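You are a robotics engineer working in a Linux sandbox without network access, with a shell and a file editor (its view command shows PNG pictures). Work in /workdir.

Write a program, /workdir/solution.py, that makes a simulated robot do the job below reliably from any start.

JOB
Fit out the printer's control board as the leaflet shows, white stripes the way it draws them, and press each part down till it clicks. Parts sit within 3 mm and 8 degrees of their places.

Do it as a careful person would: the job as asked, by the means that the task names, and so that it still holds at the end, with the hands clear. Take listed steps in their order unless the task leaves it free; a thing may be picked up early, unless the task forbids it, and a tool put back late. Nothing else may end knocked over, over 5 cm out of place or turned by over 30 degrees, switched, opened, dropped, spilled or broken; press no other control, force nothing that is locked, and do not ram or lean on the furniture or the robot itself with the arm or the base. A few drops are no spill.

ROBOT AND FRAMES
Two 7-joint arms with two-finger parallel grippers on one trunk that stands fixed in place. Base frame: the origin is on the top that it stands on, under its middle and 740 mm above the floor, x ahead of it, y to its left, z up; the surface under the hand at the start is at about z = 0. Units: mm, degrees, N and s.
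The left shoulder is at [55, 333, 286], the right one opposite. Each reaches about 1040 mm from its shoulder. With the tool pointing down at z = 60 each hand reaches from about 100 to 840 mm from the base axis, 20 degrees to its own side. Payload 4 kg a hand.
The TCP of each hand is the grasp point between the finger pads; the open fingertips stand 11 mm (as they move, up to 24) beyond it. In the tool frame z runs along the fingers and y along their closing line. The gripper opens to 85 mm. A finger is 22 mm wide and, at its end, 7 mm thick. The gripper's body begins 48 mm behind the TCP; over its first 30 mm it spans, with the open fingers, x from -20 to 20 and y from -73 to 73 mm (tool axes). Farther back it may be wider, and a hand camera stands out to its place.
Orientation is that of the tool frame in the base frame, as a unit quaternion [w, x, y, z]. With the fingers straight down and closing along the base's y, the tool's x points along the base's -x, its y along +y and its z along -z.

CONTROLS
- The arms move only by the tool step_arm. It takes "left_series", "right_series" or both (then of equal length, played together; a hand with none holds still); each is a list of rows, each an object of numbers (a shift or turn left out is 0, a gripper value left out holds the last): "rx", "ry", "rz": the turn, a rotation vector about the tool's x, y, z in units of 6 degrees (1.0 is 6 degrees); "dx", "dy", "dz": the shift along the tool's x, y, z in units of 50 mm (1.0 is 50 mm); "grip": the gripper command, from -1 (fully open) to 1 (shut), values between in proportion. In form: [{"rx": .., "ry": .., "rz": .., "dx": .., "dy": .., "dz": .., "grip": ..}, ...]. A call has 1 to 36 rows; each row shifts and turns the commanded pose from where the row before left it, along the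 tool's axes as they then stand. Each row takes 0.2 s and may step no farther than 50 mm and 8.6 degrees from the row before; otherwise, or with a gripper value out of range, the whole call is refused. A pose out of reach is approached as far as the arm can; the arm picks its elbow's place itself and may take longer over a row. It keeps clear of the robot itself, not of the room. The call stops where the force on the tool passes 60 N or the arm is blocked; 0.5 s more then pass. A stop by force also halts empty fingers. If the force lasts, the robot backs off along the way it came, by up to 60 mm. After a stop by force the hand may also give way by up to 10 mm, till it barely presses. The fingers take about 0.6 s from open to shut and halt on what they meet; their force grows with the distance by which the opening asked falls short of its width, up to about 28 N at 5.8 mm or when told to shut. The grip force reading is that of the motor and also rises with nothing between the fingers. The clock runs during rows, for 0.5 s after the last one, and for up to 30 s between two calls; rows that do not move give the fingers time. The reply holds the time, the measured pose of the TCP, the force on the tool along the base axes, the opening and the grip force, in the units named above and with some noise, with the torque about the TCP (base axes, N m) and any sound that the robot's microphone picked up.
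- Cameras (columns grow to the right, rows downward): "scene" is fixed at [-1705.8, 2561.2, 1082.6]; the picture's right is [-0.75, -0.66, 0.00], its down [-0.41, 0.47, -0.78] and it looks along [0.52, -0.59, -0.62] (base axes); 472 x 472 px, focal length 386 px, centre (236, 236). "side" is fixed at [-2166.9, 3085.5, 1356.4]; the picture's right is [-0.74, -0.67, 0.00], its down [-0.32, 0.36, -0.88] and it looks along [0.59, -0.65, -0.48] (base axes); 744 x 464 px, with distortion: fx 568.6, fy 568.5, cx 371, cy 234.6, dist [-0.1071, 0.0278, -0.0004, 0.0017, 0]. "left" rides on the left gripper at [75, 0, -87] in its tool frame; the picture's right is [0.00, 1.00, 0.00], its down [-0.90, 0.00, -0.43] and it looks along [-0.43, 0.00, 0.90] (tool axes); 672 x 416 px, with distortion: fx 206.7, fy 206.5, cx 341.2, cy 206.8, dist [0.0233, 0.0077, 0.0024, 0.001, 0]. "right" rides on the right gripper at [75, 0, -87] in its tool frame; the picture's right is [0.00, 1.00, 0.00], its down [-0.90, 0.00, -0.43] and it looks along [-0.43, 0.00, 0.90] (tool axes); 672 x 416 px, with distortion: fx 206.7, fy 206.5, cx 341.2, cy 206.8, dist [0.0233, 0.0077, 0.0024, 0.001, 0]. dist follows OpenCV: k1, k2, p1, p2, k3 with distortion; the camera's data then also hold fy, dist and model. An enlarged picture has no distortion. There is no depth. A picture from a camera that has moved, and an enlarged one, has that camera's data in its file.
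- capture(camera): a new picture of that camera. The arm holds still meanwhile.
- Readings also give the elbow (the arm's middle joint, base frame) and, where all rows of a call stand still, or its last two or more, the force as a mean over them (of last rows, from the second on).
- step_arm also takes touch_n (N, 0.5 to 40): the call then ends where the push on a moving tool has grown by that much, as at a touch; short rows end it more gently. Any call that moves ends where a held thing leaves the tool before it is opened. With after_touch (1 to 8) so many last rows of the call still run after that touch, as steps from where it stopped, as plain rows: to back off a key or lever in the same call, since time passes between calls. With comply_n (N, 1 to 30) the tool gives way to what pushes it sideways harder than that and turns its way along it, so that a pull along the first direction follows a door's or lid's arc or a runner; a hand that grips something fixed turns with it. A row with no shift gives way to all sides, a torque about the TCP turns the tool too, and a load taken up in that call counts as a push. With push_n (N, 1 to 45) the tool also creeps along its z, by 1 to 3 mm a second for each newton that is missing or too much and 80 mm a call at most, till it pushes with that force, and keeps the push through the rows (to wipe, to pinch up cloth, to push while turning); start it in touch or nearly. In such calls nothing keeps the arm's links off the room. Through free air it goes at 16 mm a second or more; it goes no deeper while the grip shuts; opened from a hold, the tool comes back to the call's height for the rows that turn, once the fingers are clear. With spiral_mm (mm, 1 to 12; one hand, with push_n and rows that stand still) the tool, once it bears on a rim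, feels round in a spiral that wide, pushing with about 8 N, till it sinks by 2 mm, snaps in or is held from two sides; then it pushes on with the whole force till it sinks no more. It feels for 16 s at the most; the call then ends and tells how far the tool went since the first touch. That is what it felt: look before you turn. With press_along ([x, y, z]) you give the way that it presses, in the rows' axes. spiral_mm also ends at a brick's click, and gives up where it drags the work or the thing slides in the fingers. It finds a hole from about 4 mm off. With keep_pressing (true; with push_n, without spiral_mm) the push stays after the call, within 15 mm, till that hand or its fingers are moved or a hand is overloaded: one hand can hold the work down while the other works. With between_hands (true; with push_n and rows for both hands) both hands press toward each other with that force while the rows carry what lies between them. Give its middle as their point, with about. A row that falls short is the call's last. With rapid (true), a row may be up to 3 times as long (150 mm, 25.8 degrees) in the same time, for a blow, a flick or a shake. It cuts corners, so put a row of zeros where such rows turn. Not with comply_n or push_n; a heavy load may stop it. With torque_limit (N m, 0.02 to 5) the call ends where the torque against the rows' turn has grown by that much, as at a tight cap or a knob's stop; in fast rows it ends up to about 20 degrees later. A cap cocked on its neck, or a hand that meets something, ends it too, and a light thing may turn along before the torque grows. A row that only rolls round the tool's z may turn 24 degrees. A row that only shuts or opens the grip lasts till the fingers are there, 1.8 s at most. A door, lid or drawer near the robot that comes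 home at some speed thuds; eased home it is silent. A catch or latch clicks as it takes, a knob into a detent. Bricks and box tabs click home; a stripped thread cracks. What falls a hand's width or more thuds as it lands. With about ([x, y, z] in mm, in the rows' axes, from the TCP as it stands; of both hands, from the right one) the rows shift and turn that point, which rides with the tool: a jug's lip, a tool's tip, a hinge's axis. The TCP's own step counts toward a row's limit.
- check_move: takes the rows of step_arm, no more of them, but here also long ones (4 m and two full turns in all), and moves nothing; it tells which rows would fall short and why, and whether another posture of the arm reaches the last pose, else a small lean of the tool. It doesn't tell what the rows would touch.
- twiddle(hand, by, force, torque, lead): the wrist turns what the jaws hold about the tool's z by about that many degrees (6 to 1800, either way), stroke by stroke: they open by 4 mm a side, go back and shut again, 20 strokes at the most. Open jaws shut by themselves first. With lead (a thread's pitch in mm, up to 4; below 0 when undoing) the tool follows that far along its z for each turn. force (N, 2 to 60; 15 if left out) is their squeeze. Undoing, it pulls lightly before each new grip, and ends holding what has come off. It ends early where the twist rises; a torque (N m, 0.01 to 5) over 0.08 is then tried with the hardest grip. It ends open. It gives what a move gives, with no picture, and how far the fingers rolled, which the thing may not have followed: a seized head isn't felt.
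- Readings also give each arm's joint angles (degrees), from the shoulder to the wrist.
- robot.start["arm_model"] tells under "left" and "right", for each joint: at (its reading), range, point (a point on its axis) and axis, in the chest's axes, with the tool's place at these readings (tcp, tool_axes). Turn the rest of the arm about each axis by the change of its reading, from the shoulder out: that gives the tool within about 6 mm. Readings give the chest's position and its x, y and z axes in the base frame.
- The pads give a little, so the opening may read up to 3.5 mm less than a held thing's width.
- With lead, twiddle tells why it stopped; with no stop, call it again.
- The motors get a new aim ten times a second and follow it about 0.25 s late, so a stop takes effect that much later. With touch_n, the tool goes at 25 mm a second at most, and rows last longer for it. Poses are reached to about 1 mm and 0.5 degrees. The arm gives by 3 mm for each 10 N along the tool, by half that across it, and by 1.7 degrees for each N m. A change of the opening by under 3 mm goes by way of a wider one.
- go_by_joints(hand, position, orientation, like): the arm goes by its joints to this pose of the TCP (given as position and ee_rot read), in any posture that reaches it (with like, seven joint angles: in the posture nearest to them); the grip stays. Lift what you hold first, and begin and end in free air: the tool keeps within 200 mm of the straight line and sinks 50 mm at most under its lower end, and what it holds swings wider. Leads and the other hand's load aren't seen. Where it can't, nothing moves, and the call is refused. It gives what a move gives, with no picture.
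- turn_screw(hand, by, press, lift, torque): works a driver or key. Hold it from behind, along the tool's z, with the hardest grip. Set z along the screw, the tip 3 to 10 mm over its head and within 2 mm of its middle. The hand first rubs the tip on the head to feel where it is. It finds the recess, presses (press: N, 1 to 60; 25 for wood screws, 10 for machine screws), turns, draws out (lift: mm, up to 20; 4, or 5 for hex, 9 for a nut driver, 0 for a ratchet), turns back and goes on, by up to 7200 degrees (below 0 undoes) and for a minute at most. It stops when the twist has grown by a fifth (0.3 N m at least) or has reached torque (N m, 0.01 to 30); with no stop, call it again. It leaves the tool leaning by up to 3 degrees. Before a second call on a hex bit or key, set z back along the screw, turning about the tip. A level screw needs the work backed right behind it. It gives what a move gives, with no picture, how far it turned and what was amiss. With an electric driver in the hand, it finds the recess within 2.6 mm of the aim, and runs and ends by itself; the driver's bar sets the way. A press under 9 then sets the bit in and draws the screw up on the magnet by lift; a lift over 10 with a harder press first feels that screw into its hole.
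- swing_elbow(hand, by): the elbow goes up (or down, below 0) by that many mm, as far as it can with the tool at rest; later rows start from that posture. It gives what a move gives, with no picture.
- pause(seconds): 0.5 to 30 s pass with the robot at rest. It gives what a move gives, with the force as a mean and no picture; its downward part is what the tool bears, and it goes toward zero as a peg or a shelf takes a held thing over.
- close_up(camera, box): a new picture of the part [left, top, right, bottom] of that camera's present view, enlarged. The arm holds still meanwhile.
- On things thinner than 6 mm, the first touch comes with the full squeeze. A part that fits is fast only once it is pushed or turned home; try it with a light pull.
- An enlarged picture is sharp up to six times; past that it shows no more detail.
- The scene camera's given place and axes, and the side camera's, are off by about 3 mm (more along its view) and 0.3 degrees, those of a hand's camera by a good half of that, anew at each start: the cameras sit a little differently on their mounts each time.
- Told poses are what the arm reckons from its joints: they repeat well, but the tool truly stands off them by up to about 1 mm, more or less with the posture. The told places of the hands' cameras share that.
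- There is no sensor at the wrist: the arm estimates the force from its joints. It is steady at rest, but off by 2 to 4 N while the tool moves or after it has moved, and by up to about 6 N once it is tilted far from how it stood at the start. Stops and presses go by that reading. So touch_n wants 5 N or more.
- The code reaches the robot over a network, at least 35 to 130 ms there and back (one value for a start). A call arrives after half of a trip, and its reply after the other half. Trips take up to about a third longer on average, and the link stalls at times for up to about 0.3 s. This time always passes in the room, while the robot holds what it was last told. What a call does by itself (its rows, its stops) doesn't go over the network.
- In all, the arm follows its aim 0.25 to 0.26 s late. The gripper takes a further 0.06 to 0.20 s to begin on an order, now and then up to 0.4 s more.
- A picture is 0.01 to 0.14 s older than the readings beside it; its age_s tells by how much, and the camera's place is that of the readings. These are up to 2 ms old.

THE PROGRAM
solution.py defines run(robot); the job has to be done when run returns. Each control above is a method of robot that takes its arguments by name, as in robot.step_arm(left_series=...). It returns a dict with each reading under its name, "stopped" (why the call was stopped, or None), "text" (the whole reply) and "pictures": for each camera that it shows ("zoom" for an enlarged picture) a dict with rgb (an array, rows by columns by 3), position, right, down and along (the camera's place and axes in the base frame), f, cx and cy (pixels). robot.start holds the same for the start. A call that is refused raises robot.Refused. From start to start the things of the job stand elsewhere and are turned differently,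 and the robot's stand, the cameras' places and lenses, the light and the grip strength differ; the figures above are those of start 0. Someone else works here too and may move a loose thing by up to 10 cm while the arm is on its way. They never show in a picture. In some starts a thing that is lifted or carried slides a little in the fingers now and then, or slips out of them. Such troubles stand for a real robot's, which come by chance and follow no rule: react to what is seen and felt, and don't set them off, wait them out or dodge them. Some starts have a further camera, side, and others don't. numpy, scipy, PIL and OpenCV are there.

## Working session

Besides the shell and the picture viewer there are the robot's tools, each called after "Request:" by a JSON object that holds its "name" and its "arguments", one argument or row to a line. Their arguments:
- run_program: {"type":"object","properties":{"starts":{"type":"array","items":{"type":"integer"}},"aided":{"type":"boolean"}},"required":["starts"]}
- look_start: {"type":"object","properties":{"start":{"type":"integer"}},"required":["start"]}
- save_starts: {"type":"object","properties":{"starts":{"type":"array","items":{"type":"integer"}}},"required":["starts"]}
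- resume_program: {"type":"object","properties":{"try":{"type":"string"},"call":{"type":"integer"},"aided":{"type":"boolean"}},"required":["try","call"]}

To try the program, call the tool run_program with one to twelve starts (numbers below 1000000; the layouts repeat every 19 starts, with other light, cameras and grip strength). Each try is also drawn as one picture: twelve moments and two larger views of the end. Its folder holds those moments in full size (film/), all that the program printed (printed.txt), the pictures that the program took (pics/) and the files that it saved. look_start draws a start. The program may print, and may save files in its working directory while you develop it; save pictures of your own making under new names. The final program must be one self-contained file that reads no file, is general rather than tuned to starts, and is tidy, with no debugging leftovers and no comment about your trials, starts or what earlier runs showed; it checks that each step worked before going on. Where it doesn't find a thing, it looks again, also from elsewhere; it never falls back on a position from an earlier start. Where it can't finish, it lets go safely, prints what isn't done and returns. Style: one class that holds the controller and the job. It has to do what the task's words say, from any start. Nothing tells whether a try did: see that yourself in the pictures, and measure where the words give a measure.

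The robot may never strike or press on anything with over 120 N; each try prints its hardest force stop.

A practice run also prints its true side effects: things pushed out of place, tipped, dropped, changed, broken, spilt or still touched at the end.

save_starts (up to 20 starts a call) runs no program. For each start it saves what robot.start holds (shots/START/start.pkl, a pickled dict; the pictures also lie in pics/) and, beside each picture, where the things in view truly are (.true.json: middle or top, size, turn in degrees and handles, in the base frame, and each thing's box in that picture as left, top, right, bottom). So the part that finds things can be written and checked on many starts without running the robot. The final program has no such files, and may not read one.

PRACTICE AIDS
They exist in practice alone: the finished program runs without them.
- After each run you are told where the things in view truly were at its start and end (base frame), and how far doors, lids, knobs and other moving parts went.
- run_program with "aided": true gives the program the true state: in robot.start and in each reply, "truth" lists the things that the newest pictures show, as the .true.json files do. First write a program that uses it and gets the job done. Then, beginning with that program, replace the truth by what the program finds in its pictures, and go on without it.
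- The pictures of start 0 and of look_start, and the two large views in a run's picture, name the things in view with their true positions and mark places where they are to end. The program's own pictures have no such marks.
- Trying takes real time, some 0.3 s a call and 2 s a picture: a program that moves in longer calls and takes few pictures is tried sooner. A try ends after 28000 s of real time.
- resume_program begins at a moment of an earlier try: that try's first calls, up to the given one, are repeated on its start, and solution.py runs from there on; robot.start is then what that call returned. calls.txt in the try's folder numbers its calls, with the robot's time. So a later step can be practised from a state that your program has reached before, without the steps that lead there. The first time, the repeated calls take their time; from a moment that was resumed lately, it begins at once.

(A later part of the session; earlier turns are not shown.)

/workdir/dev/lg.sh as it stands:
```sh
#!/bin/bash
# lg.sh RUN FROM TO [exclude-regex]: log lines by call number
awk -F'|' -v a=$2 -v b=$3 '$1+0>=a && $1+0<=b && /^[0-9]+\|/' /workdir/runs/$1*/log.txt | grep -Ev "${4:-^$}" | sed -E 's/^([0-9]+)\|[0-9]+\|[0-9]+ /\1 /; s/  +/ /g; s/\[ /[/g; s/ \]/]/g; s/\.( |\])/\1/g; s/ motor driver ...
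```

View /workdir/pics/m.png

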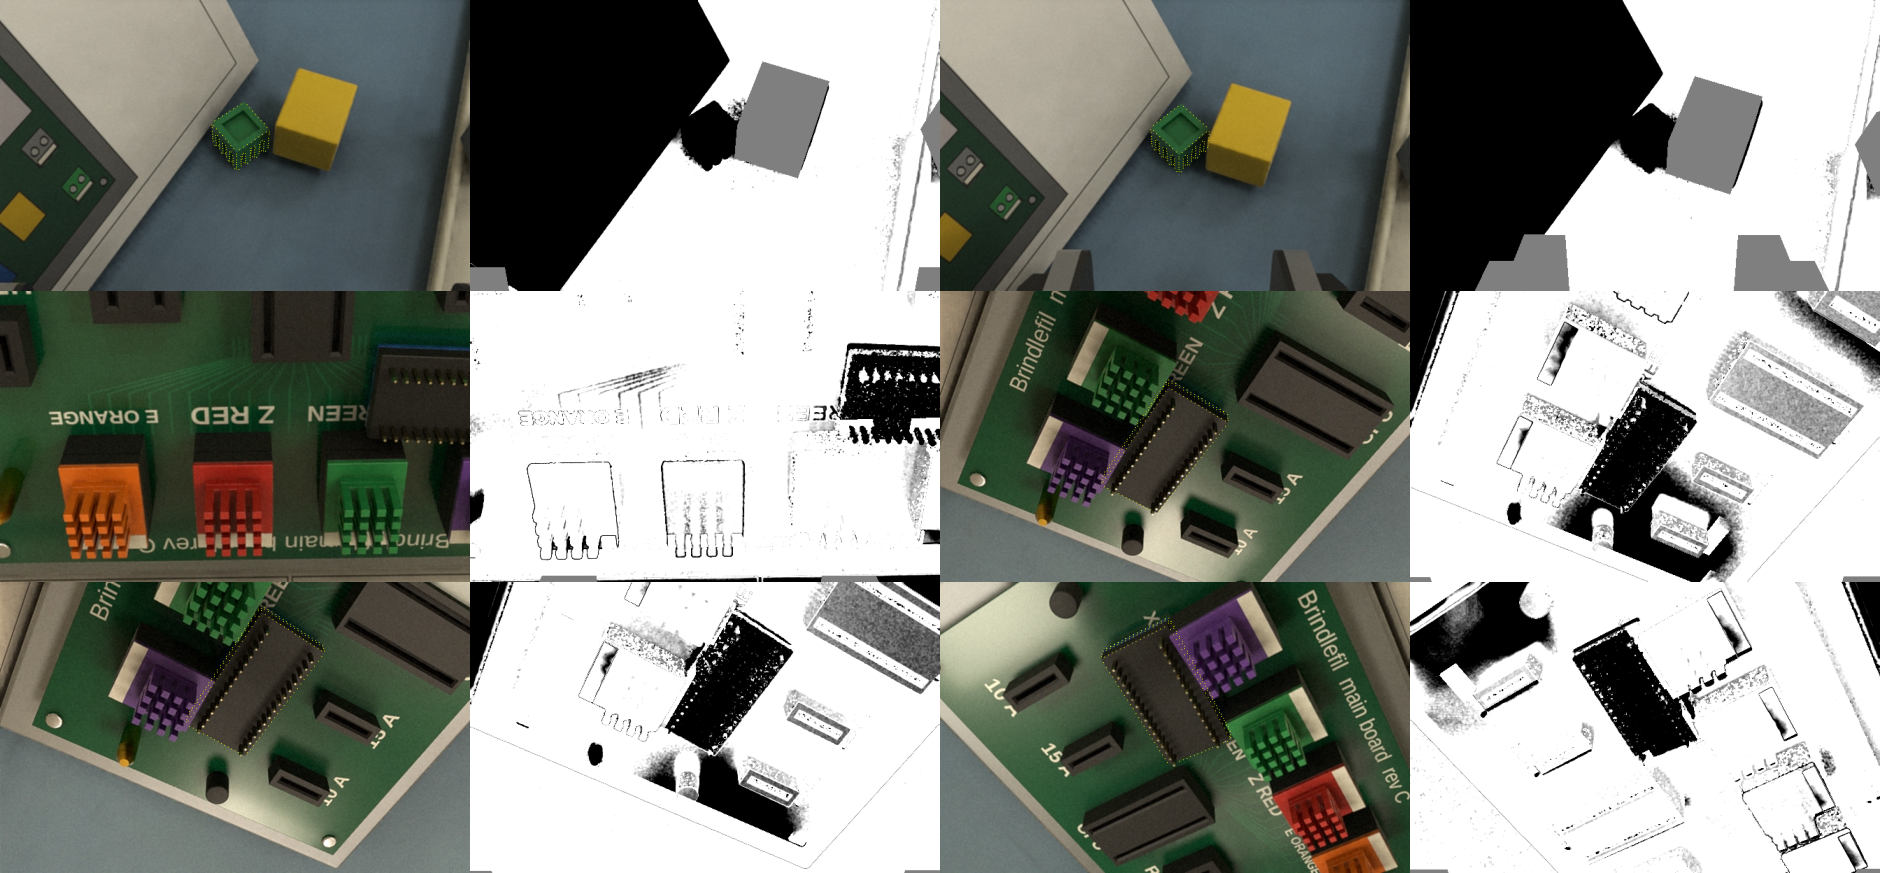

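```bash
cd /workdir && X='slide True|hold True|set_gap|press_in True|snap|board True|seat True True|! step_arm stopped|sight d|REFUSED|nothing|340 855|390 795'; W=150 dev/lg.sh 025_start95 185 436 "$X" | head -24; echo; W=150 dev/lg.sh 025_start99 735 1068 "$X|pushers" | head -50
```

```text
185 FITTED greenD
185 ===== redD redD c[511.6 -773.6 11.2] up[0.43 -0.22 -0.87] yaw-91
185 plan redD None
190 identify right [512 -774 11] redD c[530.1 -776.4 7] up[0 0 -1] yaw90 m 0.61 s 0.63 | other None | alt 0.59
192 identify right [512 -774 11] redD c[525.2 -776.5 7.2] up[0 0 -1] yaw89 m 0.52 s 0.46 | other None | alt 0.58
194 identify right [512 -774 11] redD c[512.2 -773.9 11.1] up[-0.4 0.23 -0.89] yaw89 m 0.61 s 0.68 | other None | alt 0.61
194 look_again redD False (23s)
218 travel FAILED left [340 855 430] z[0 0 -1] x[0 -1 0] from [-78 -3 11 105 0 78 60]
254 identify right [514 52 6] redD c[532.2 40.6 16.8] up[-0.44 -0.81 -0.38] yaw87 m 0.12 s 0.40 | other None | alt 0.09
271 survey missing ['redD'] (201s)
294 travel FAILED left [420 745 430] z[0 0 -1] x[0 -1 0] from [-78 -3 12 105 0 78 -90]
319 identify right [630 -768 6] redD c[646.9 -776.9 11.9] up[0.21 -0.5 -0.84] yaw-91 m 0.51 s 0.72 | other None | alt 0.53
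321 identify right [630 -768 6] redD c[646 -777.2 11.5] up[0.21 -0.64 -0.74] yaw-91 m 0.53 s 0.72 | other None | alt 0.46
323 identify right [630 -768 6] redD c[645.4 -776.7 13.7] up[0.22 -0.66 -0.72] yaw-91 m 0.54 s 0.75 | other None | alt 0.51
325 identify right [652 -762 6] redD c[660.6 -780.7 7.8] up[-0.04 0.17 -0.99] yaw39 m 0.34 s 0.34 | other None | alt 0.31
338 identify left [532 -12 6] redD c[527.9 24.4 6.7] up[-0.06 0.06 -1] yaw-31 m 0.19 s 0.41 | other None | alt 0.14
349 survey missing ['redD'] (300s)
373 travel FAILED left [390 795 430] z[0 0 -1] x[0 -1 0] from [-78 -3 12 105 0 78 119]
413 identify left [402 650 12] redD c[402.5 650.6 10.3] up[0 0 1] yaw23 m 0.82 s 0.84 | other None | alt 0.65
413 survey missing [] (216s)
413 plan redD left w19 lean0 c1.7 cost 2.1 SEAT
423 plan redD left w19 lean0 c1.5 cost 2.1 SEAT
436 FITTED redD
436 ===== orangeD orangeD c[212.4 657.6 7] up[0 0 1] yaw-109

735 FITTED greenP
735 ===== pale fan bridge pale fan bridge c[553.2 424 23.3] up[0 0 1] yaw51
735 plan pale fan bridge left w44 lean0 c2.0 cost 2.0 SEAT
747 plan pale fan bridge left w44 lean0 c2.0 cost 2.0 SEAT
749 TESTDROP pale fan bridge [-75 -40 69]
755 travel FAILED left [340 855 430] z[0 0 -1] x[0 -1 0] from [41 9 -2 101 13 73 72]
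801 identify right [450 -374 6] pale fan bridge c[438.6 -331.7 4.4] up[0.92 0.17 -0.35] yaw-63 m 0.52 s 0.35 | other None | alt 0.52
803 identify right [450 -374 6] pale fan bridge c[447.4 -398.7 27.4] up[0.54 -0.02 0.84] yaw85 m 0.62 s 0.42 | other None | alt 0.42
808 identify right [450 -374 6] pale fan bridge c[517.3 -434.4 7] up[-0.78 -0.58 0.24] yaw136 m 0.35 s 0.19 | other None | alt 0.33
814 identify right [480 -730 6] pale fan bridge c[460.4 -724.3 2.8] up[-0.13 -0.23 0.96] yaw89 m 0.50 s 0.41 | other None | alt 0.41
816 identify right [480 -730 6] pale fan bridge c[460.9 -724.3 3.3] up[-0.12 -0.25 0.96] yaw89 m 0.52 s 0.44 | other None | alt 0.42
818 identify right [480 -730 6] pale fan bridge c[460.4 -733.7 5] up[-0.24 -0.27 0.93] yaw88 m 0.46 s 0.39 | other None | alt 0.40
820 identify right [460 -740 6] pale fan bridge c[492.3 -775.3 22.1] up[-0.44 0.44 -0.78] yaw-175 m 0.46 s 0.30 | other None | alt 0.45
822 identify right [460 -740 6] pale fan bridge c[494.1 -771.7 22.5] up[-0.37 -0.8 -0.48] yaw-161 m 0.45 s 0.22 | other None | alt 0.42
824 identify right [500 -740 6] pale fan bridge c[433.7 -720.8 -2.5] up[-0.02 0.01 1] yaw90 m 0.56 s 0.54 | other None | alt 0.54
826 identify right [500 -740 6] pale fan bridge c[436.3 -721.4 -1.9] up[0.05 0.19 0.98] yaw-90 m 0.45 s 0.32 | other None | alt 0.47
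831 identify right [288 168 6] pale fan bridge c[335.1 226.6 25.6] up[-0.03 -0.01 -1] yaw-141 m 0.84 s 0.86 | other None | alt 0.63
831 survey missing [] (152s)
831 plan pale fan bridge left w44 lean135 c4.6 cost 30.0 STAGE pale fan bridge c[208 -332 81] up[-1 0 0] yaw-90
842 identify left [335 226 27] pale fan bridge c[337.5 226.2 37.3] up[0.11 0.84 0.54] yaw38 m 0.64 s 0.56 | other None | alt 0.70
844 identify left [335 226 27] pale fan bridge c[336.8 228.6 5.1] up[0 0 1] yaw-139 m 0.71 s 0.58 | other None | alt 0.77
844 look_again pale fan bridge True (12s)
844 plan pale fan bridge left w44 lean-15 c2.1 cost 2.5 SEAT
850 identify left [337 229 5] pale fan bridge c[331.6 223.3 6.2] up[0 0 1] yaw41 m 0.70 s 0.67 | other None | alt 0.76
852 identify left [337 229 5] pale fan bridge c[327.2 236 -17.5] up[0.05 0.25 0.97] yaw40 m 0.76 s 0.71 | other None | alt 0.79
852 look_again pale fan bridge True (10s)
852 plan pale fan bridge None
854 identify left [327 236 -17] pale fan bridge c[327.2 240.3 -16.7] up[0.03 -0.54 0.84] yaw-138 m 0.71 s 0.73 | other None | alt 0.52
856 identify left [327 236 -17] pale fan bridge c[337.4 228.5 4.7] up[0 0 1] yaw-139 m 0.65 s 0.67 | other None | alt 0.77
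858 identify left [327 236 -17] pale fan bridge c[348.6 225.4 -16.5] up[0.05 0.39 0.92] yaw-140 m 0.63 s 0.51 | other None | alt 0.55
858 look_again pale fan bridge False (15s)
902 survey missing [] (66s)
902 plan pale fan bridge right w44 lean0 c2.0 cost 2.0 SEAT
908 identify right [339 230 23] pale fan bridge c[337.8 225.9 36.7] up[0.11 0.84 0.54] yaw38 m 0.62 s 0.52 | other None | alt 0.70
910 identify right [339 230 23] pale fan bridge c[333.5 225.5 25.4] up[0.14 0.79 0.59] yaw-142 m 0.65 s 0.55 | other None | alt 0.69
915 identify left [339 230 23] pale fan bridge c[340.2 234.5 26.4] up[0.05 0.05 -1] yaw41 m 0.75 s 0.78 | other None | alt 0.53
915 look_again pale fan bridge True (34s)
915 plan pale fan bridge right w44 lean-135 c4.8 cost 30.9 STAGE pale fan bridge c[208 -428 81] up[-1 0 0] yaw90
924 identify right [340 235 27] pale fan bridge c[329.5 222.3 3.3] up[0 0 1] yaw-140 m 0.65 s 0.54 | other None | alt 0.76
928 identify left [340 235 27] pale fan bridge c[338.8 235.5 27.4] up[0 0 -1] yaw41 m 0.62 s 0.49 | other None | alt 0.45
930 identify left [340 235 27] pale fan bridge c[339.6 236.2 27.5] up[0 0 -1] yaw-139 m 0.61 s 0.52 | other None | alt 0.43
930 look_again pale fan bridge False (16s)
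930 travel FAILED left [390 795 430] z[0 0 -1] x[0 -1 0] from [-68 39 -25 103 -19 78 143]
974 identify right [346 236 6] pale fan bridge c[324.5 227.8 8.3] up[-0.15 0.77 0.62] yaw44 m 0.69 s 0.65 | other None | alt 0.61
976 identify right [346 236 6] pale fan bridge c[334.3 229.8 4.1] up[0 0 1] yaw-139 m 0.58 s 0.42 | other None | alt 0.74
981 identify left [346 236 6] pale fan bridge c[329.4 218.2 2.5] up[0.27 0 -0.96] yaw-142 m 0.72 s 0.65 | other None | alt 0.58
983 identify left [380 276 12] pale fan bridge c[335.5 217.1 12.4] up[0.13 0.03 -0.99] yaw-145 m 0.71 s 0.60 | other None | alt 0.55
985 identify left [380 276 12] pale fan bridge c[352.6 237.4 -6.4] up[-0.88 0.21 0.43] yaw-121 m 0.53 s 0.55 | other None | alt 0.47
987 identify left [380 276 12] pale fan bridge c[333.6 224.1 4.6] up[0 0 1] yaw-139 m 0.71 s 0.63 | other None | alt 0.75
993 identify left [502 -766 6] pale fan bridge c[519.4 -704.8 36.6] up[-0.13 -0.62 -0.77] yaw-178 m 0.53 s 0.35 | other None | alt 0.52
```

```bash
cd /workdir; wc -l src/*.py; cat dev/build.sh; cat src/o_survey.py
```

```text
    97 src/a_geom.py
    93 src/b_models.py
   205 src/c_fit.py
   204 src/d_arm.py
   204 src/e_paint.py
   175 src/f_match.py
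   295 src/m_motion.py
    18 src/n_sight.py
   282 src/o_survey.py
   114 src/p_plan.py
   347 src/q_hands.py
    56 src/r_job.py
  2090 total
#!/bin/bash
# build.sh [dev files...]  -> solution.py
cd /workdir; cat src/[a-z]_*.py > solution.py; for f in "$@"; do cat dev/$f >> solution.py; done; python3 -m py_compile solution.py && python3 -c "import solution" && echo BUILT

    def explain(self, view, without=()):
        """Adds to a view how well the known scene, but for some parts, explains each pixel."""
        view.tones = tones_of(view, self.anchors[view.hand])
        view.usual, limits = share(view.tones, 'bench'), {} if self.board is None else bare_board(view, self.board)
        for shape, frame in self.trays + ([] if self.board is None else [(self.board_model(), self.board)]):
            for paint in set(shape.paints):
                covered = silhouette(view, shape, frame, 1.5, np.array(shape.paints) == paint)
                view.usual = np.maximum(view.usual, covered * share(view.tones, paint) * limits.get(paint, 1))
            rims = silhouette(view, shape, frame, 1.5, (shape.high - shape.low)[:, :2].min(1) < 5)
            shaded = rims | silhouette(view, shape, frame, 7) & ~silhouette(view, shape, frame, 0)
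            view.usual = np.maximum(view.usual, shaded * share(view.tones, 'black'))
        view.occluders = [(finger_model(view.gap), view.tool)]
        view.occluders += [(self.fixtures[name].shape, pose()) for name in ('columns', 'mast')]
        others, load = [part for part in self.parts if part.frame is not None and part not in without], self.held[view.hand]
        view.occluders += [(part.kind.solid, part.frame) for part in others if not part.fitted]
        if load and load.part not in without:
            view.occluders.append((load.part.kind.solid, view.tool @ load.hold))
        for shape, frame in view.occluders:
            view.usual[silhouette(view, shape, frame, 1.0)] = np.nan
        view.occluders += [(part.kind.solid, part.frame) for part in others if part.fitted]
        view.ground = cv2.warpPerspective(self.ground.astype(np.uint8), plan_to_picture(view, 0), view.usual.shape[::-1]) > 0
        return view

    def tall_things(self):
        return [(thing.shape, thing.frame) for name, thing in self.fixtures.items() if name in ('columns', 'mast', 'tall')]

    def views_of(self, views, point, margin):
        """The views that show a point."""
        return [view for view in views if inside(view, project(view, point), margin)
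                and not hidden(view, point[None], self.tall_things())[0]]

    def board_model(self):
        """The board with the parts fitted so far."""
        boxes = list(BOARD.boxes)
        for part in self.parts:
            for paint, low, high, radius in part.kind.looks.boxes if part.fitted else ():
                ends = carry(part.seat @ part.turned, [low, high])
                if high[2] > 0:
                    boxes.append((paint_of(paint, part.colour), ends.min(0), ends.max(0), radius))
        return model(boxes)

    def place_board(self, frame):
        self.board = frame
        for part in self.parts:
            if part.fitted:
                part.frame = frame @ part.seat @ part.turned

    def find_flat(self, views, shape, colour=''):
        """The pose of a big thing that stands flat on the bench, or None."""
        found = [(1.0, None)]
        for frame, match in locate(views, shape, colour):
            frame, support = refine(self.views_of(views, frame[:3, 3], -100), shape, frame, (6, 6, 0.5, 0.2, 0.2, 4), (7, 5, 3, 2))
            found.append((match + support + 0.1 if support > 0.25 else 0, frame))
        return max(found, key=lambda one: one[0])[1]

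    def overviews(self):
        """Pictures of the whole bench from above; each time from slightly other places."""
        views, (x, shift) = [], SURVEY_SHIFTS[self.surveys % len(SURVEY_SHIFTS)]
        self.surveys += 1
        for hand in (self.working, OTHER[self.working]) if self.anchors else HANDS[::-1]:
            self.use(hand)
            first = len(views)
            for y, yaw in SURVEY_STATIONS[hand]:
                if any(self.travel(hand, pose((x, y + shift + 75 * np.sign(yaw), z), turn(Z, yaw) @ DOWN)) for z in (430, 380, 320)):
                    if self.gap(hand) < WIDE_OPEN - 3:
                        self.set_gap(hand, WIDE_OPEN)
                    if hand not in self.anchors and len(views) == first:
                        self.calibrate(hand)
                    views += [self.zoom(hand, (left, top, left + 220, top + 136)) for left in (131, 331) for top in (0, 112)]
            self.anchors.setdefault(hand, anchor_colours(views[first:]))
        return views

    def read_bench(self, views):
        """Finds the board, the trays and all else that stands on the bench, and forgets parts that have gone."""
        for view in views:
            self.explain(view, self.parts)
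        board = self.find_flat(views, self.board_model())
        if board is not None:
            self.place_board(board)
        self.trays = [(shape, frame) for shape in TRAYS for frame in [self.find_flat(views, shape)] if frame is not None]
        for part in self.parts:
            if part.kind_name == 'fan bridge' and not part.fitted:
                part.frame = self.find_flat(views, part.kind.looks, part.colour)
            elif part.frame is not None and not part.fitted:
                if max((paint_match(view, part.kind.looks, part.frame, part.colour)[0]
                        for view in self.views_of(views, part.frame[:3, 3], 15)), default=0) < -0.1:
                    part.frame = None
        for view in views:
            self.explain(view)

        def strange_at(height):
            return np.fmin.reduce([plan_of(view, 1 - view.usual, height) for view in views])

        self.places, strange = np.stack(np.meshgrid(PLAN_X, PLAN_Y, 6.0), -1)[:, :, 0], strange_at(6)
        for shape, frame in self.scenery():
            floor, rim = (PCB_TOP, 8) if shape is BOARD else (4, 0)
            within = (abs(carry(inverse(frame), self.places)[..., :2]) < shape.size[:2] / 2 - rim).all(-1)
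            strange[within] = np.fmax.reduce([strange_at(floor + lift)[within] for lift in (3, 9, 16)])
            self.places[within, 2] = floor + 8
        bare = np.nan_to_num(np.fmax.reduce([plan_of(view, share(view.tones, 'bench'), 0) for view in views]))
        top, wall = bench_outline(bare > 0.5)
        unknown = np.where(np.isnan(strange), (PLAN_X > 450) & (PLAN_Y < -400)[:, None], strange > 0.45) & top
        big = opened(ndimage.binary_fill_holes(ndimage.binary_closing(opened(unknown, 5), iterations=2)), 56)
        self.fixtures.pop('unseen', None)
        self.fixtures['wall'] = fixture([box('', 200, 4000, 0, 1200, 100, 1000)], 8.0, wall)
        heights = big_heights(big, (strange_at(90) > 0.45) & top, self.board)
        self.fixtures['tall'] = fixture(boxes_over(heights), 2.0)
        self.ground = top & ~ndimage.binary_dilation(heights > 0)
        self.blobs = unknown & self.ground
        self.bare = self.ground & np.isfinite(strange)
        self.mark_clutter()

    def mark_clutter(self):
        """Takes the known parts out of the plan of unexplained blobs, and keeps clear of the rest."""
        for part in self.parts:
            if part.frame is not None:
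                near = abs(carry(inverse(part.frame), self.places[self.blobs]) - part.kind.solid.middle)
                self.blobs[self.blobs] = (near > part.kind.solid.size / 2 + 7).any(-1)
        clutter = opened(self.blobs, 5) & (self.places[..., 2] < PCB_TOP)
        heights = np.maximum.reduce([14 * clutter, 24 * opened(clutter, 12), 60 * opened(clutter, 28), 110 * opened(clutter, 44)])
        self.fixtures['clutter'] = fixture(boxes_over(heights), 0.5)

    def suspects(self):
        """The blobs that may be parts: the place of each, and how unlike a part it is."""
        density = cv2.GaussianBlur(self.blobs.astype(np.float32), (0, 0), 5 / CELL)
        patches = ndimage.label(self.blobs)[0]
        sizes, found = np.append(0, np.bincount(patches.ravel())[1:]) * CELL ** 2, []
        while density.max() > 0.2:
            row, column = np.unravel_index(density.argmax(), density.shape)
            size = sizes[patches[max(0, row - 3):row + 4, max(0, column - 3):column + 4]].max()
            found.append(Record(point=self.places[row, column], doubt=(size > 1500) + 4 * max(0, 0.5 - density.max())
                                + 1.5 * self.litter[row, column]))
            cv2.circle(density, (int(column), int(row)), int(22 / CELL), 0, -1)
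        return found

    def survey(self):
        """Looks the bench over, and then closely at its blobs till every part is found."""
        self.read_bench(self.overviews())
        spots, last = self.suspects(), np.array([400, 1000, 0]) if self.lost_at is None else self.lost_at
        for _ in range(8 + 2 * sum(part.frame is None for part in self.parts)):
            missing = [part for part in self.parts if part.frame is None or part.merit < PLAIN]
            spots = [spot for spot in spots if self.blobs[np.linalg.norm(self.places - spot.point, axis=2) < 7].any()]
            if not missing or not spots:
                break
            spots.sort(key=lambda spot: np.linalg.norm(spot.point - last) + 1500 * spot.doubt
                       + 1500 * any(np.linalg.norm(spot.point - other) < 15 for other in self.no_parts))
            last = spots.pop(0).point
            if self.examine(last, missing):
                self.mark_clutter()
            else:
                self.no_parts.append(last)
        if all(part.frame is not None for part in self.parts):
            self.litter = ndimage.maximum_filter(self.blobs & (self.places[..., 2] < PCB_TOP), 5)

    # -------------------------------------------------------------- looking closely

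    def go_and_see(self, point, eyes, distance):
        """Brings a hand's camera to where it sees a point well, and from another side than these eyes did."""
        axes = [turn(Z, yaw) @ DOWN @ turn(Y, lean) for yaw in range(0, 360, 30) for lean in (-12, 10, 30, 50)]
        tools = np.array([pose(point - rotation @ (10, 0, distance + more), rotation) for more in (0, 50) for rotation in axes])
        sights = (tools @ self.mount['left'])[:, :3, 3] - point
        costs = abs(np.degrees(np.arccos(unit(sights)[:, 2])) - 32) / 12 + np.linalg.norm(sights, axis=1) / 30
        for eye in eyes:
            costs += 6 * (unit(sights) @ unit(eye - point) > 0.8)
        for shape, frame in self.tall_things() + self.scenery() + [
                (part.kind.solid, part.frame) for part in self.parts if part.frame is not None]:
            costs += 3 * (cast(shape, carry(inverse(frame), point + 20 * unit(sights)), sights @ frame[:3, :3])[0] < 1)
        choices = []
        for hand in HANDS:
            options, awkward = postures(self.arms[hand], tools)
            awkward += abs(options - self.joints(hand)).max(2) / 80
            best = options[np.arange(len(tools)), awkward.argmin(1)]
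            room = clearance(self.arm_bodies(hand, best, self.gap(hand)), self.obstacles())
            choices += [(cost, hand, k) for k, cost in enumerate(costs + awkward.min(1) + 2 * (hand != self.working))
                        if room[k] > 5 and np.isfinite(cost)]
        for _, hand, k in sorted(choices)[:4]:
            self.use(hand)
            if self.travel(hand, tools[k]):
                return hand
        return None

    def settle(self, kind, frame, eye, span, leaning=False):
        """Slides a part's pose along the line of sight till it rests on what is under it; if leaning, on a floor."""
        ray = unit(carry(frame, kind.looks.middle) - eye)
        frames = np.array([shifted(frame, ray * step) for step in np.arange(-span, span, 0.2)])
        things = self.scenery() + [(self.fixtures['bench'].shape, pose())]
        things += [(other.kind.solid, other.frame) for other in self.parts if other.fitted and not leaning]
        under = [solids(model([one for one in shape.boxes if not leaning or min(np.subtract(one[2], one[1])[:2]) > 50]), place, 0.0)
                 for shape, place in things]
        room = clearance(solids(kind.solid, frames, 0.0), together(under), 1.0)
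        sunk = np.argmax(np.append(room, -9) < -2)
        free = np.flatnonzero(room[:sunk] > 0)
        return frames[max(free.max(initial=0), sunk - 14)] if 0 < sunk < len(frames) else frame

    def identify(self, view, point, parts):
        """Which of some parts lies near a point in a view, and how: all answers, the best first."""
        eye, blob, pixel = view.pose[:3, 3], blob_near(view, point), pixel_size(view, point)
        if not blob.any():
            return []
        if blob.sum() * pixel ** 2 < 1.5 * max(np.sort(part.kind.looks.size)[1:].prod() for part in parts):
            ray = rays_through(view, ndimage.center_of_mass(blob)[::-1])
            point = eye + ray * (point[2] - eye[2]) / ray[2]
        unexplained = evidence(1.0, view.usual[blob]).sum() * pixel ** 2
        shown = {paint: (evidence(share(view.tones[blob], paint), view.usual[blob]) > 0.5).sum() * pixel ** 2
                 for paint in {'black', *(part.colour for part in self.parts)}}
        guesses, answers = [], []
        for name, kind in KINDS.items():
            rivals = sorted((part for part in self.parts if part.kind is kind and (part in parts or not part.sure)),
                            key=lambda part: -shown[part.colour])
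            if not any(part in parts for part in rivals):
                continue
            sure = all(shown[rivals[0].colour] > 2 * shown[other.colour] + 3 for other in rivals[1:])
            part = next(part for part in rivals if sure or part in parts)
            if shown[part.colour] + shown['black'] * ('black' in kind.looks.paints) > 15:
                guesses += [Record(part=part, frame=frame, merit=speaking, sure=sure)
                            for frame, speaking in likely_poses(view, point, kind, part.colour, 6)]

        cut_off = blob[[0, -1]].any() or blob[:, [0, -1]].any()

        def looks_right(guess, frame):
            return sum(paint_match(view, guess.part.kind.looks, frame, guess.part.colour, unexplained))

        def answer(guess, frame, reach, flat=False, leaning=False):
            kind = guess.part.kind
            freedom = (3, 3, 0.7, 0.3, 0.3, 8) if flat else (3, 3, 3, 8, 8, 8)
            frame, support = refine([view], kind.looks, self.settle(kind, frame, eye, 25, leaning), freedom,
                                    np.geomspace(reach, 0.4, 5), view.occluders + self.scenery())
            colours, shades = paint_match(view, kind.looks, frame, guess.part.colour, unexplained)
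            merit = (support + colours) / 2 - 0.06 * cut_off - 0.1 * (shown[guess.part.colour] < 4)
            answers.append(Record(part=guess.part, frame=frame, sure=guess.sure, leaning=leaning, support=support,
                                  merit=merit, rank=merit + 0.4 * shades + 0.03 * flat))
            answers.sort(key=lambda one: -one.rank)

        guesses.sort(key=lambda guess: -guess.merit)
        for guess in guesses[:8]:
            if guess.merit > 0.7 * guesses[0].merit:
                answer(guess, guess.frame, 2.5)
        for part in parts:
            if part.last is not None and np.linalg.norm(part.last[:3, 3] - point) < 20:
                answer(Record(part=part, sure=True), part.last, 2.5)
        for _ in range(3):
            for one in answers[:3]:
                if one.merit > 0.3 and apart(one.frame, laid_flat(one.part.kind, one.frame))[1] > 5:
                    answer(one, one.frame, 1.5, leaning=True)
            if not answers or answers[0].merit < 0.45:
                break
            best, kind = answers[0], answers[0].part.kind
            for flat, frame in ((True, laid_flat(kind, best.frame)), (False, best.frame)):
                for other in sorted(look_alikes(kind, frame), key=lambda other: -looks_right(best, other))[:4 if flat else 2]:
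                    answer(best, other, 1.5, flat)
            for axis in (X, -X, Y, -Y):
                middle = carry(best.frame, kind.body.middle)
                answer(best, pose(middle, turn(axis, 12)) @ shifted(best.frame, -middle), 1.5, leaning=best.leaning)
            if answers[0].rank < best.rank + 0.04:
                break
        return answers

    def examine(self, point, parts):
        """Looks closely at a place, from several sides if need be. Tells whether one of some parts lies there."""
        eyes, size = [], max(70, min(1.5 * part.kind.looks.size.max() for part in parts))
        for attempt in range(3):
            hand = self.go_and_see(point, eyes, size + 20)
            if hand is None:
                return False
            view = self.explain(self.look_at(hand, point + size * (CORNERS - 0.5) * (1, 1, 0.3)), parts)
            eyes.append(view.pose[:3, 3])
            answers = self.identify(view, point, parts)
            if not answers or answers[0].merit < 0.45:
                return False
            best = answers[0]
            rival = best.part.merit if best.part in parts and best.part.frame is not None else 0
            if best.merit > max(rival, PLAIN - 0.04 * attempt) and (best.sure or attempt):
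                if best.part not in parts:
                    twin = next(part for part in parts if part.kind is best.part.kind)
                    twin.frame, twin.sure, twin.merit = best.part.frame, False, best.part.merit
                flat = apart(best.frame, laid_flat(best.part.kind, best.frame))[1] < 5
                best.part.frame = self.settle(best.part.kind, best.frame, eyes[-1], 5, not flat)
                best.part.sure, best.part.merit = best.sure, best.merit
                return True
        return False
```

```bash
cd /workdir; cat src/p_plan.py
```

```text
    # -------------------------------------------------------------- choosing a hold

    @staticmethod
    def way_out(tools):
        """The direction in which open fingers come to and leave a part: between the vertical and their own."""
        closing = tools[..., :3, 1]
        return unit(unit(Z - closing[..., 2:] * closing) - tools[..., :3, 2])

    def backed_off(self, tools, distance):
        tools = tools.copy()
        tools[..., :3, 3] += distance * self.way_out(tools)
        return tools

    def finger_costs(self, tools, widths, obstacles, play=PLAY):
        """For tool poses at a part, what their lean and lack of room cost; inf where the hand doesn't fit."""
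        lean = np.degrees(np.arccos(np.clip(-tools[:, 2, 2], -1, 1)))
        costs = np.where(lean < MOST_LEAN, np.square(lean / 55), np.inf)
        for width, distance in itertools.product(np.unique(widths), (0, 8, 20, HOVER)):
            some = np.flatnonzero(np.isfinite(costs) & (widths == width))
            room = clearance(self.hand_bodies(self.backed_off(tools[some], distance), width, play), obstacles, 2.5)
            costs[some] += np.where(room < 0.4, np.inf, 0.1 * np.square(2.5 - room))
        return costs

    def arm_costs(self, hand, tools, obstacles):
        """For tool poses at a part, how awkward the arm is there and just above; inf where it can't be."""
        costs = np.zeros(len(tools))
        for distance in (0, HOVER):
            options, awkward = postures(self.arms[hand], self.backed_off(tools, distance))
            best = options[np.arange(len(tools)), awkward.argmin(1)]
            room = clearance(self.links(hand, best), obstacles)
            costs = np.maximum(costs, np.where(room < 0, np.inf, awkward.min(1)))
        return costs

    def reach_costs(self, part, frame):
        """The cost of each grasp of a part that stands at a pose: a row for each hand."""
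        ways, obstacles = part.kind.grasps, self.obstacles(without=[part])
        tools = frame @ ways.tools
        costs = np.tile(self.finger_costs(tools, ways.widths, obstacles), (len(HANDS), 1))
        some = np.flatnonzero(np.isfinite(costs[0]))
        for row, hand in zip(costs, HANDS) if len(some) else ():
            row[some] += self.arm_costs(hand, tools[some], obstacles)
        return costs

    def free_spots(self, part, near):
        """Some places on the bare bench with room for a part, those near a point and the board first."""
        radius = np.linalg.norm(part.kind.solid.size) / 2 + 12
        room = np.minimum(ndimage.distance_transform_edt(self.bare & ~self.blobs) * CELL - radius,
                          ndimage.distance_transform_edt(self.ground) * CELL - radius - 30)
        spots = (self.places * (1, 1, 0))[::8, ::8][room[::8, ::8] > 0]
        patch = model([box('', 1.6 * radius, 1.6 * radius, 9, 30)])
        spots = spots[clearance(solids(patch, [pose(spot) for spot in spots], 0.0), self.obstacles(without=[part])) > 7.9]
        chosen = []
        for spot in sorted(spots, key=lambda spot: np.linalg.norm(spot - near) + np.linalg.norm(spot - self.board[:3, 3])):
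            if len(chosen) < 20 and all(np.linalg.norm(spot - other) > 70 for other in chosen):
                chosen.append(spot)
        return np.reshape(chosen, (-1, 3))

    def stages(self, part, near):
        """Poses on the bench at which a part may be set down: each with its own cost and that of each grasp there."""
        ways, spots, yaws = part.kind.grasps, self.free_spots(part, near), range(0, 360, 30)
        if not len(spots):
            return []
        axes = np.array([turn(Z, yaw) @ DOWN @ turn(Y, lean) for yaw in yaws for lean in range(-60, 61, 15)])
        tools = np.array([pose(spot + 14 * Z - rotation @ (0, 0, 18), rotation) for spot in spots for rotation in axes])
        bench = self.fixtures.pop('bench')
        obstacles, self.fixtures['bench'] = self.obstacles(without=[part]), bench
        room = np.minimum(*(clearance(self.hand_bodies(self.backed_off(tools, distance), ways.widths.max(), PLAY),
                                      obstacles, 20.0) for distance in (0, HOVER)))
        table = np.array([self.arm_costs(hand, tools, obstacles) + np.where(room < 8, np.inf, 1 - room / 20) for hand in HANDS])
        table = table.reshape(len(HANDS), len(spots), len(axes)).transpose(1, 0, 2).astype(np.float32)
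        far = (np.linalg.norm(spots - near, axis=1) + np.linalg.norm(spots - self.board[:3, 3], axis=1)) / 500
        found = []
        for rest, wobble in part.kind.rests:
            fingers = self.finger_costs(rest @ ways.tools, ways.widths, solids(bench.shape, pose(), bench.margin))
            some = np.flatnonzero(np.isfinite(fingers))
            for yaw in yaws if len(some) else ():
                frame = pose(rotation=turn(Z, yaw)) @ rest
                nearest = ((frame @ ways.tools[some])[:, :3, :3].reshape(-1, 9) @ axes.reshape(-1, 9).T).argmax(1)
                found.append(Record(frames=np.array([shifted(frame, spot) for spot in spots]), own=wobble + far, grasps=some,
                                    costs=table[..., nearest] + fingers[some].astype(np.float32)))
        return found

    def plan(self, part, first, near, seat=True):
        """The best next move of a part, or None. first is what each grasp costs to begin with.

        A move goes to the part's seat, if seat allows it, or to the bench, where the part is turned over or taken anew.
        """
        ways = part.kind.grasps
        seated = np.array([self.reach_costs(part, self.board @ part.seat @ same) for same in part.kind.turns])
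        seated[..., ~ways.fitting] = np.inf
        onward = seated.min(0) + ways.costs
        first = first + part.shunned + [[0.4 * (hand != self.working)] for hand in HANDS]
        penalty, now = STAGE_COST * (1 + part.staged / 2), onward + (0 if seat else np.inf)
        targets = np.zeros((*first.shape, 4, 4))
        if not (first + now).min() < (first + ways.costs).min() + onward.min() + penalty:
            for stage in 3 * self.stages(part, near):
                worth = (stage.costs + onward[:, stage.grasps]).min((1, 2)) + stage.own + penalty
                total = stage.costs + worth[:, None, None] + ways.costs[stage.grasps]
                rows, columns = np.nonzero(total.min(0) < now[:, stage.grasps])
                now[rows, stage.grasps[columns]] = total.min(0)[rows, columns]
                targets[rows, stage.grasps[columns]] = stage.frames[total.argmin(0)[rows, columns]]
                onward = np.minimum(onward, now)
        row, grasp = np.unravel_index((first + now).argmin(), first.shape)
        move = Record(hand=HANDS[row], grasp=grasp, cost=(first + now)[row, grasp],
                      stage=targets[row, grasp] if targets[row, grasp].any() else None,
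                      turned=part.kind.turns[seated[:, row, grasp].argmin()])
        return move if np.isfinite(move.cost) else None

    @staticmethod
    def shun(part, hand, tool):
        """Makes grasps of a part that are turned like this tool pose (in the part's frame) dearer for a hand."""
        alike = np.einsum('nij,ij->n', part.kind.grasps.tools[:, :3, :3], tool[:3, :3]) > 2.8
        part.shunned = part.shunned + np.outer([2.0 * (one == hand) + 0.5 for one in HANDS], alike)
```

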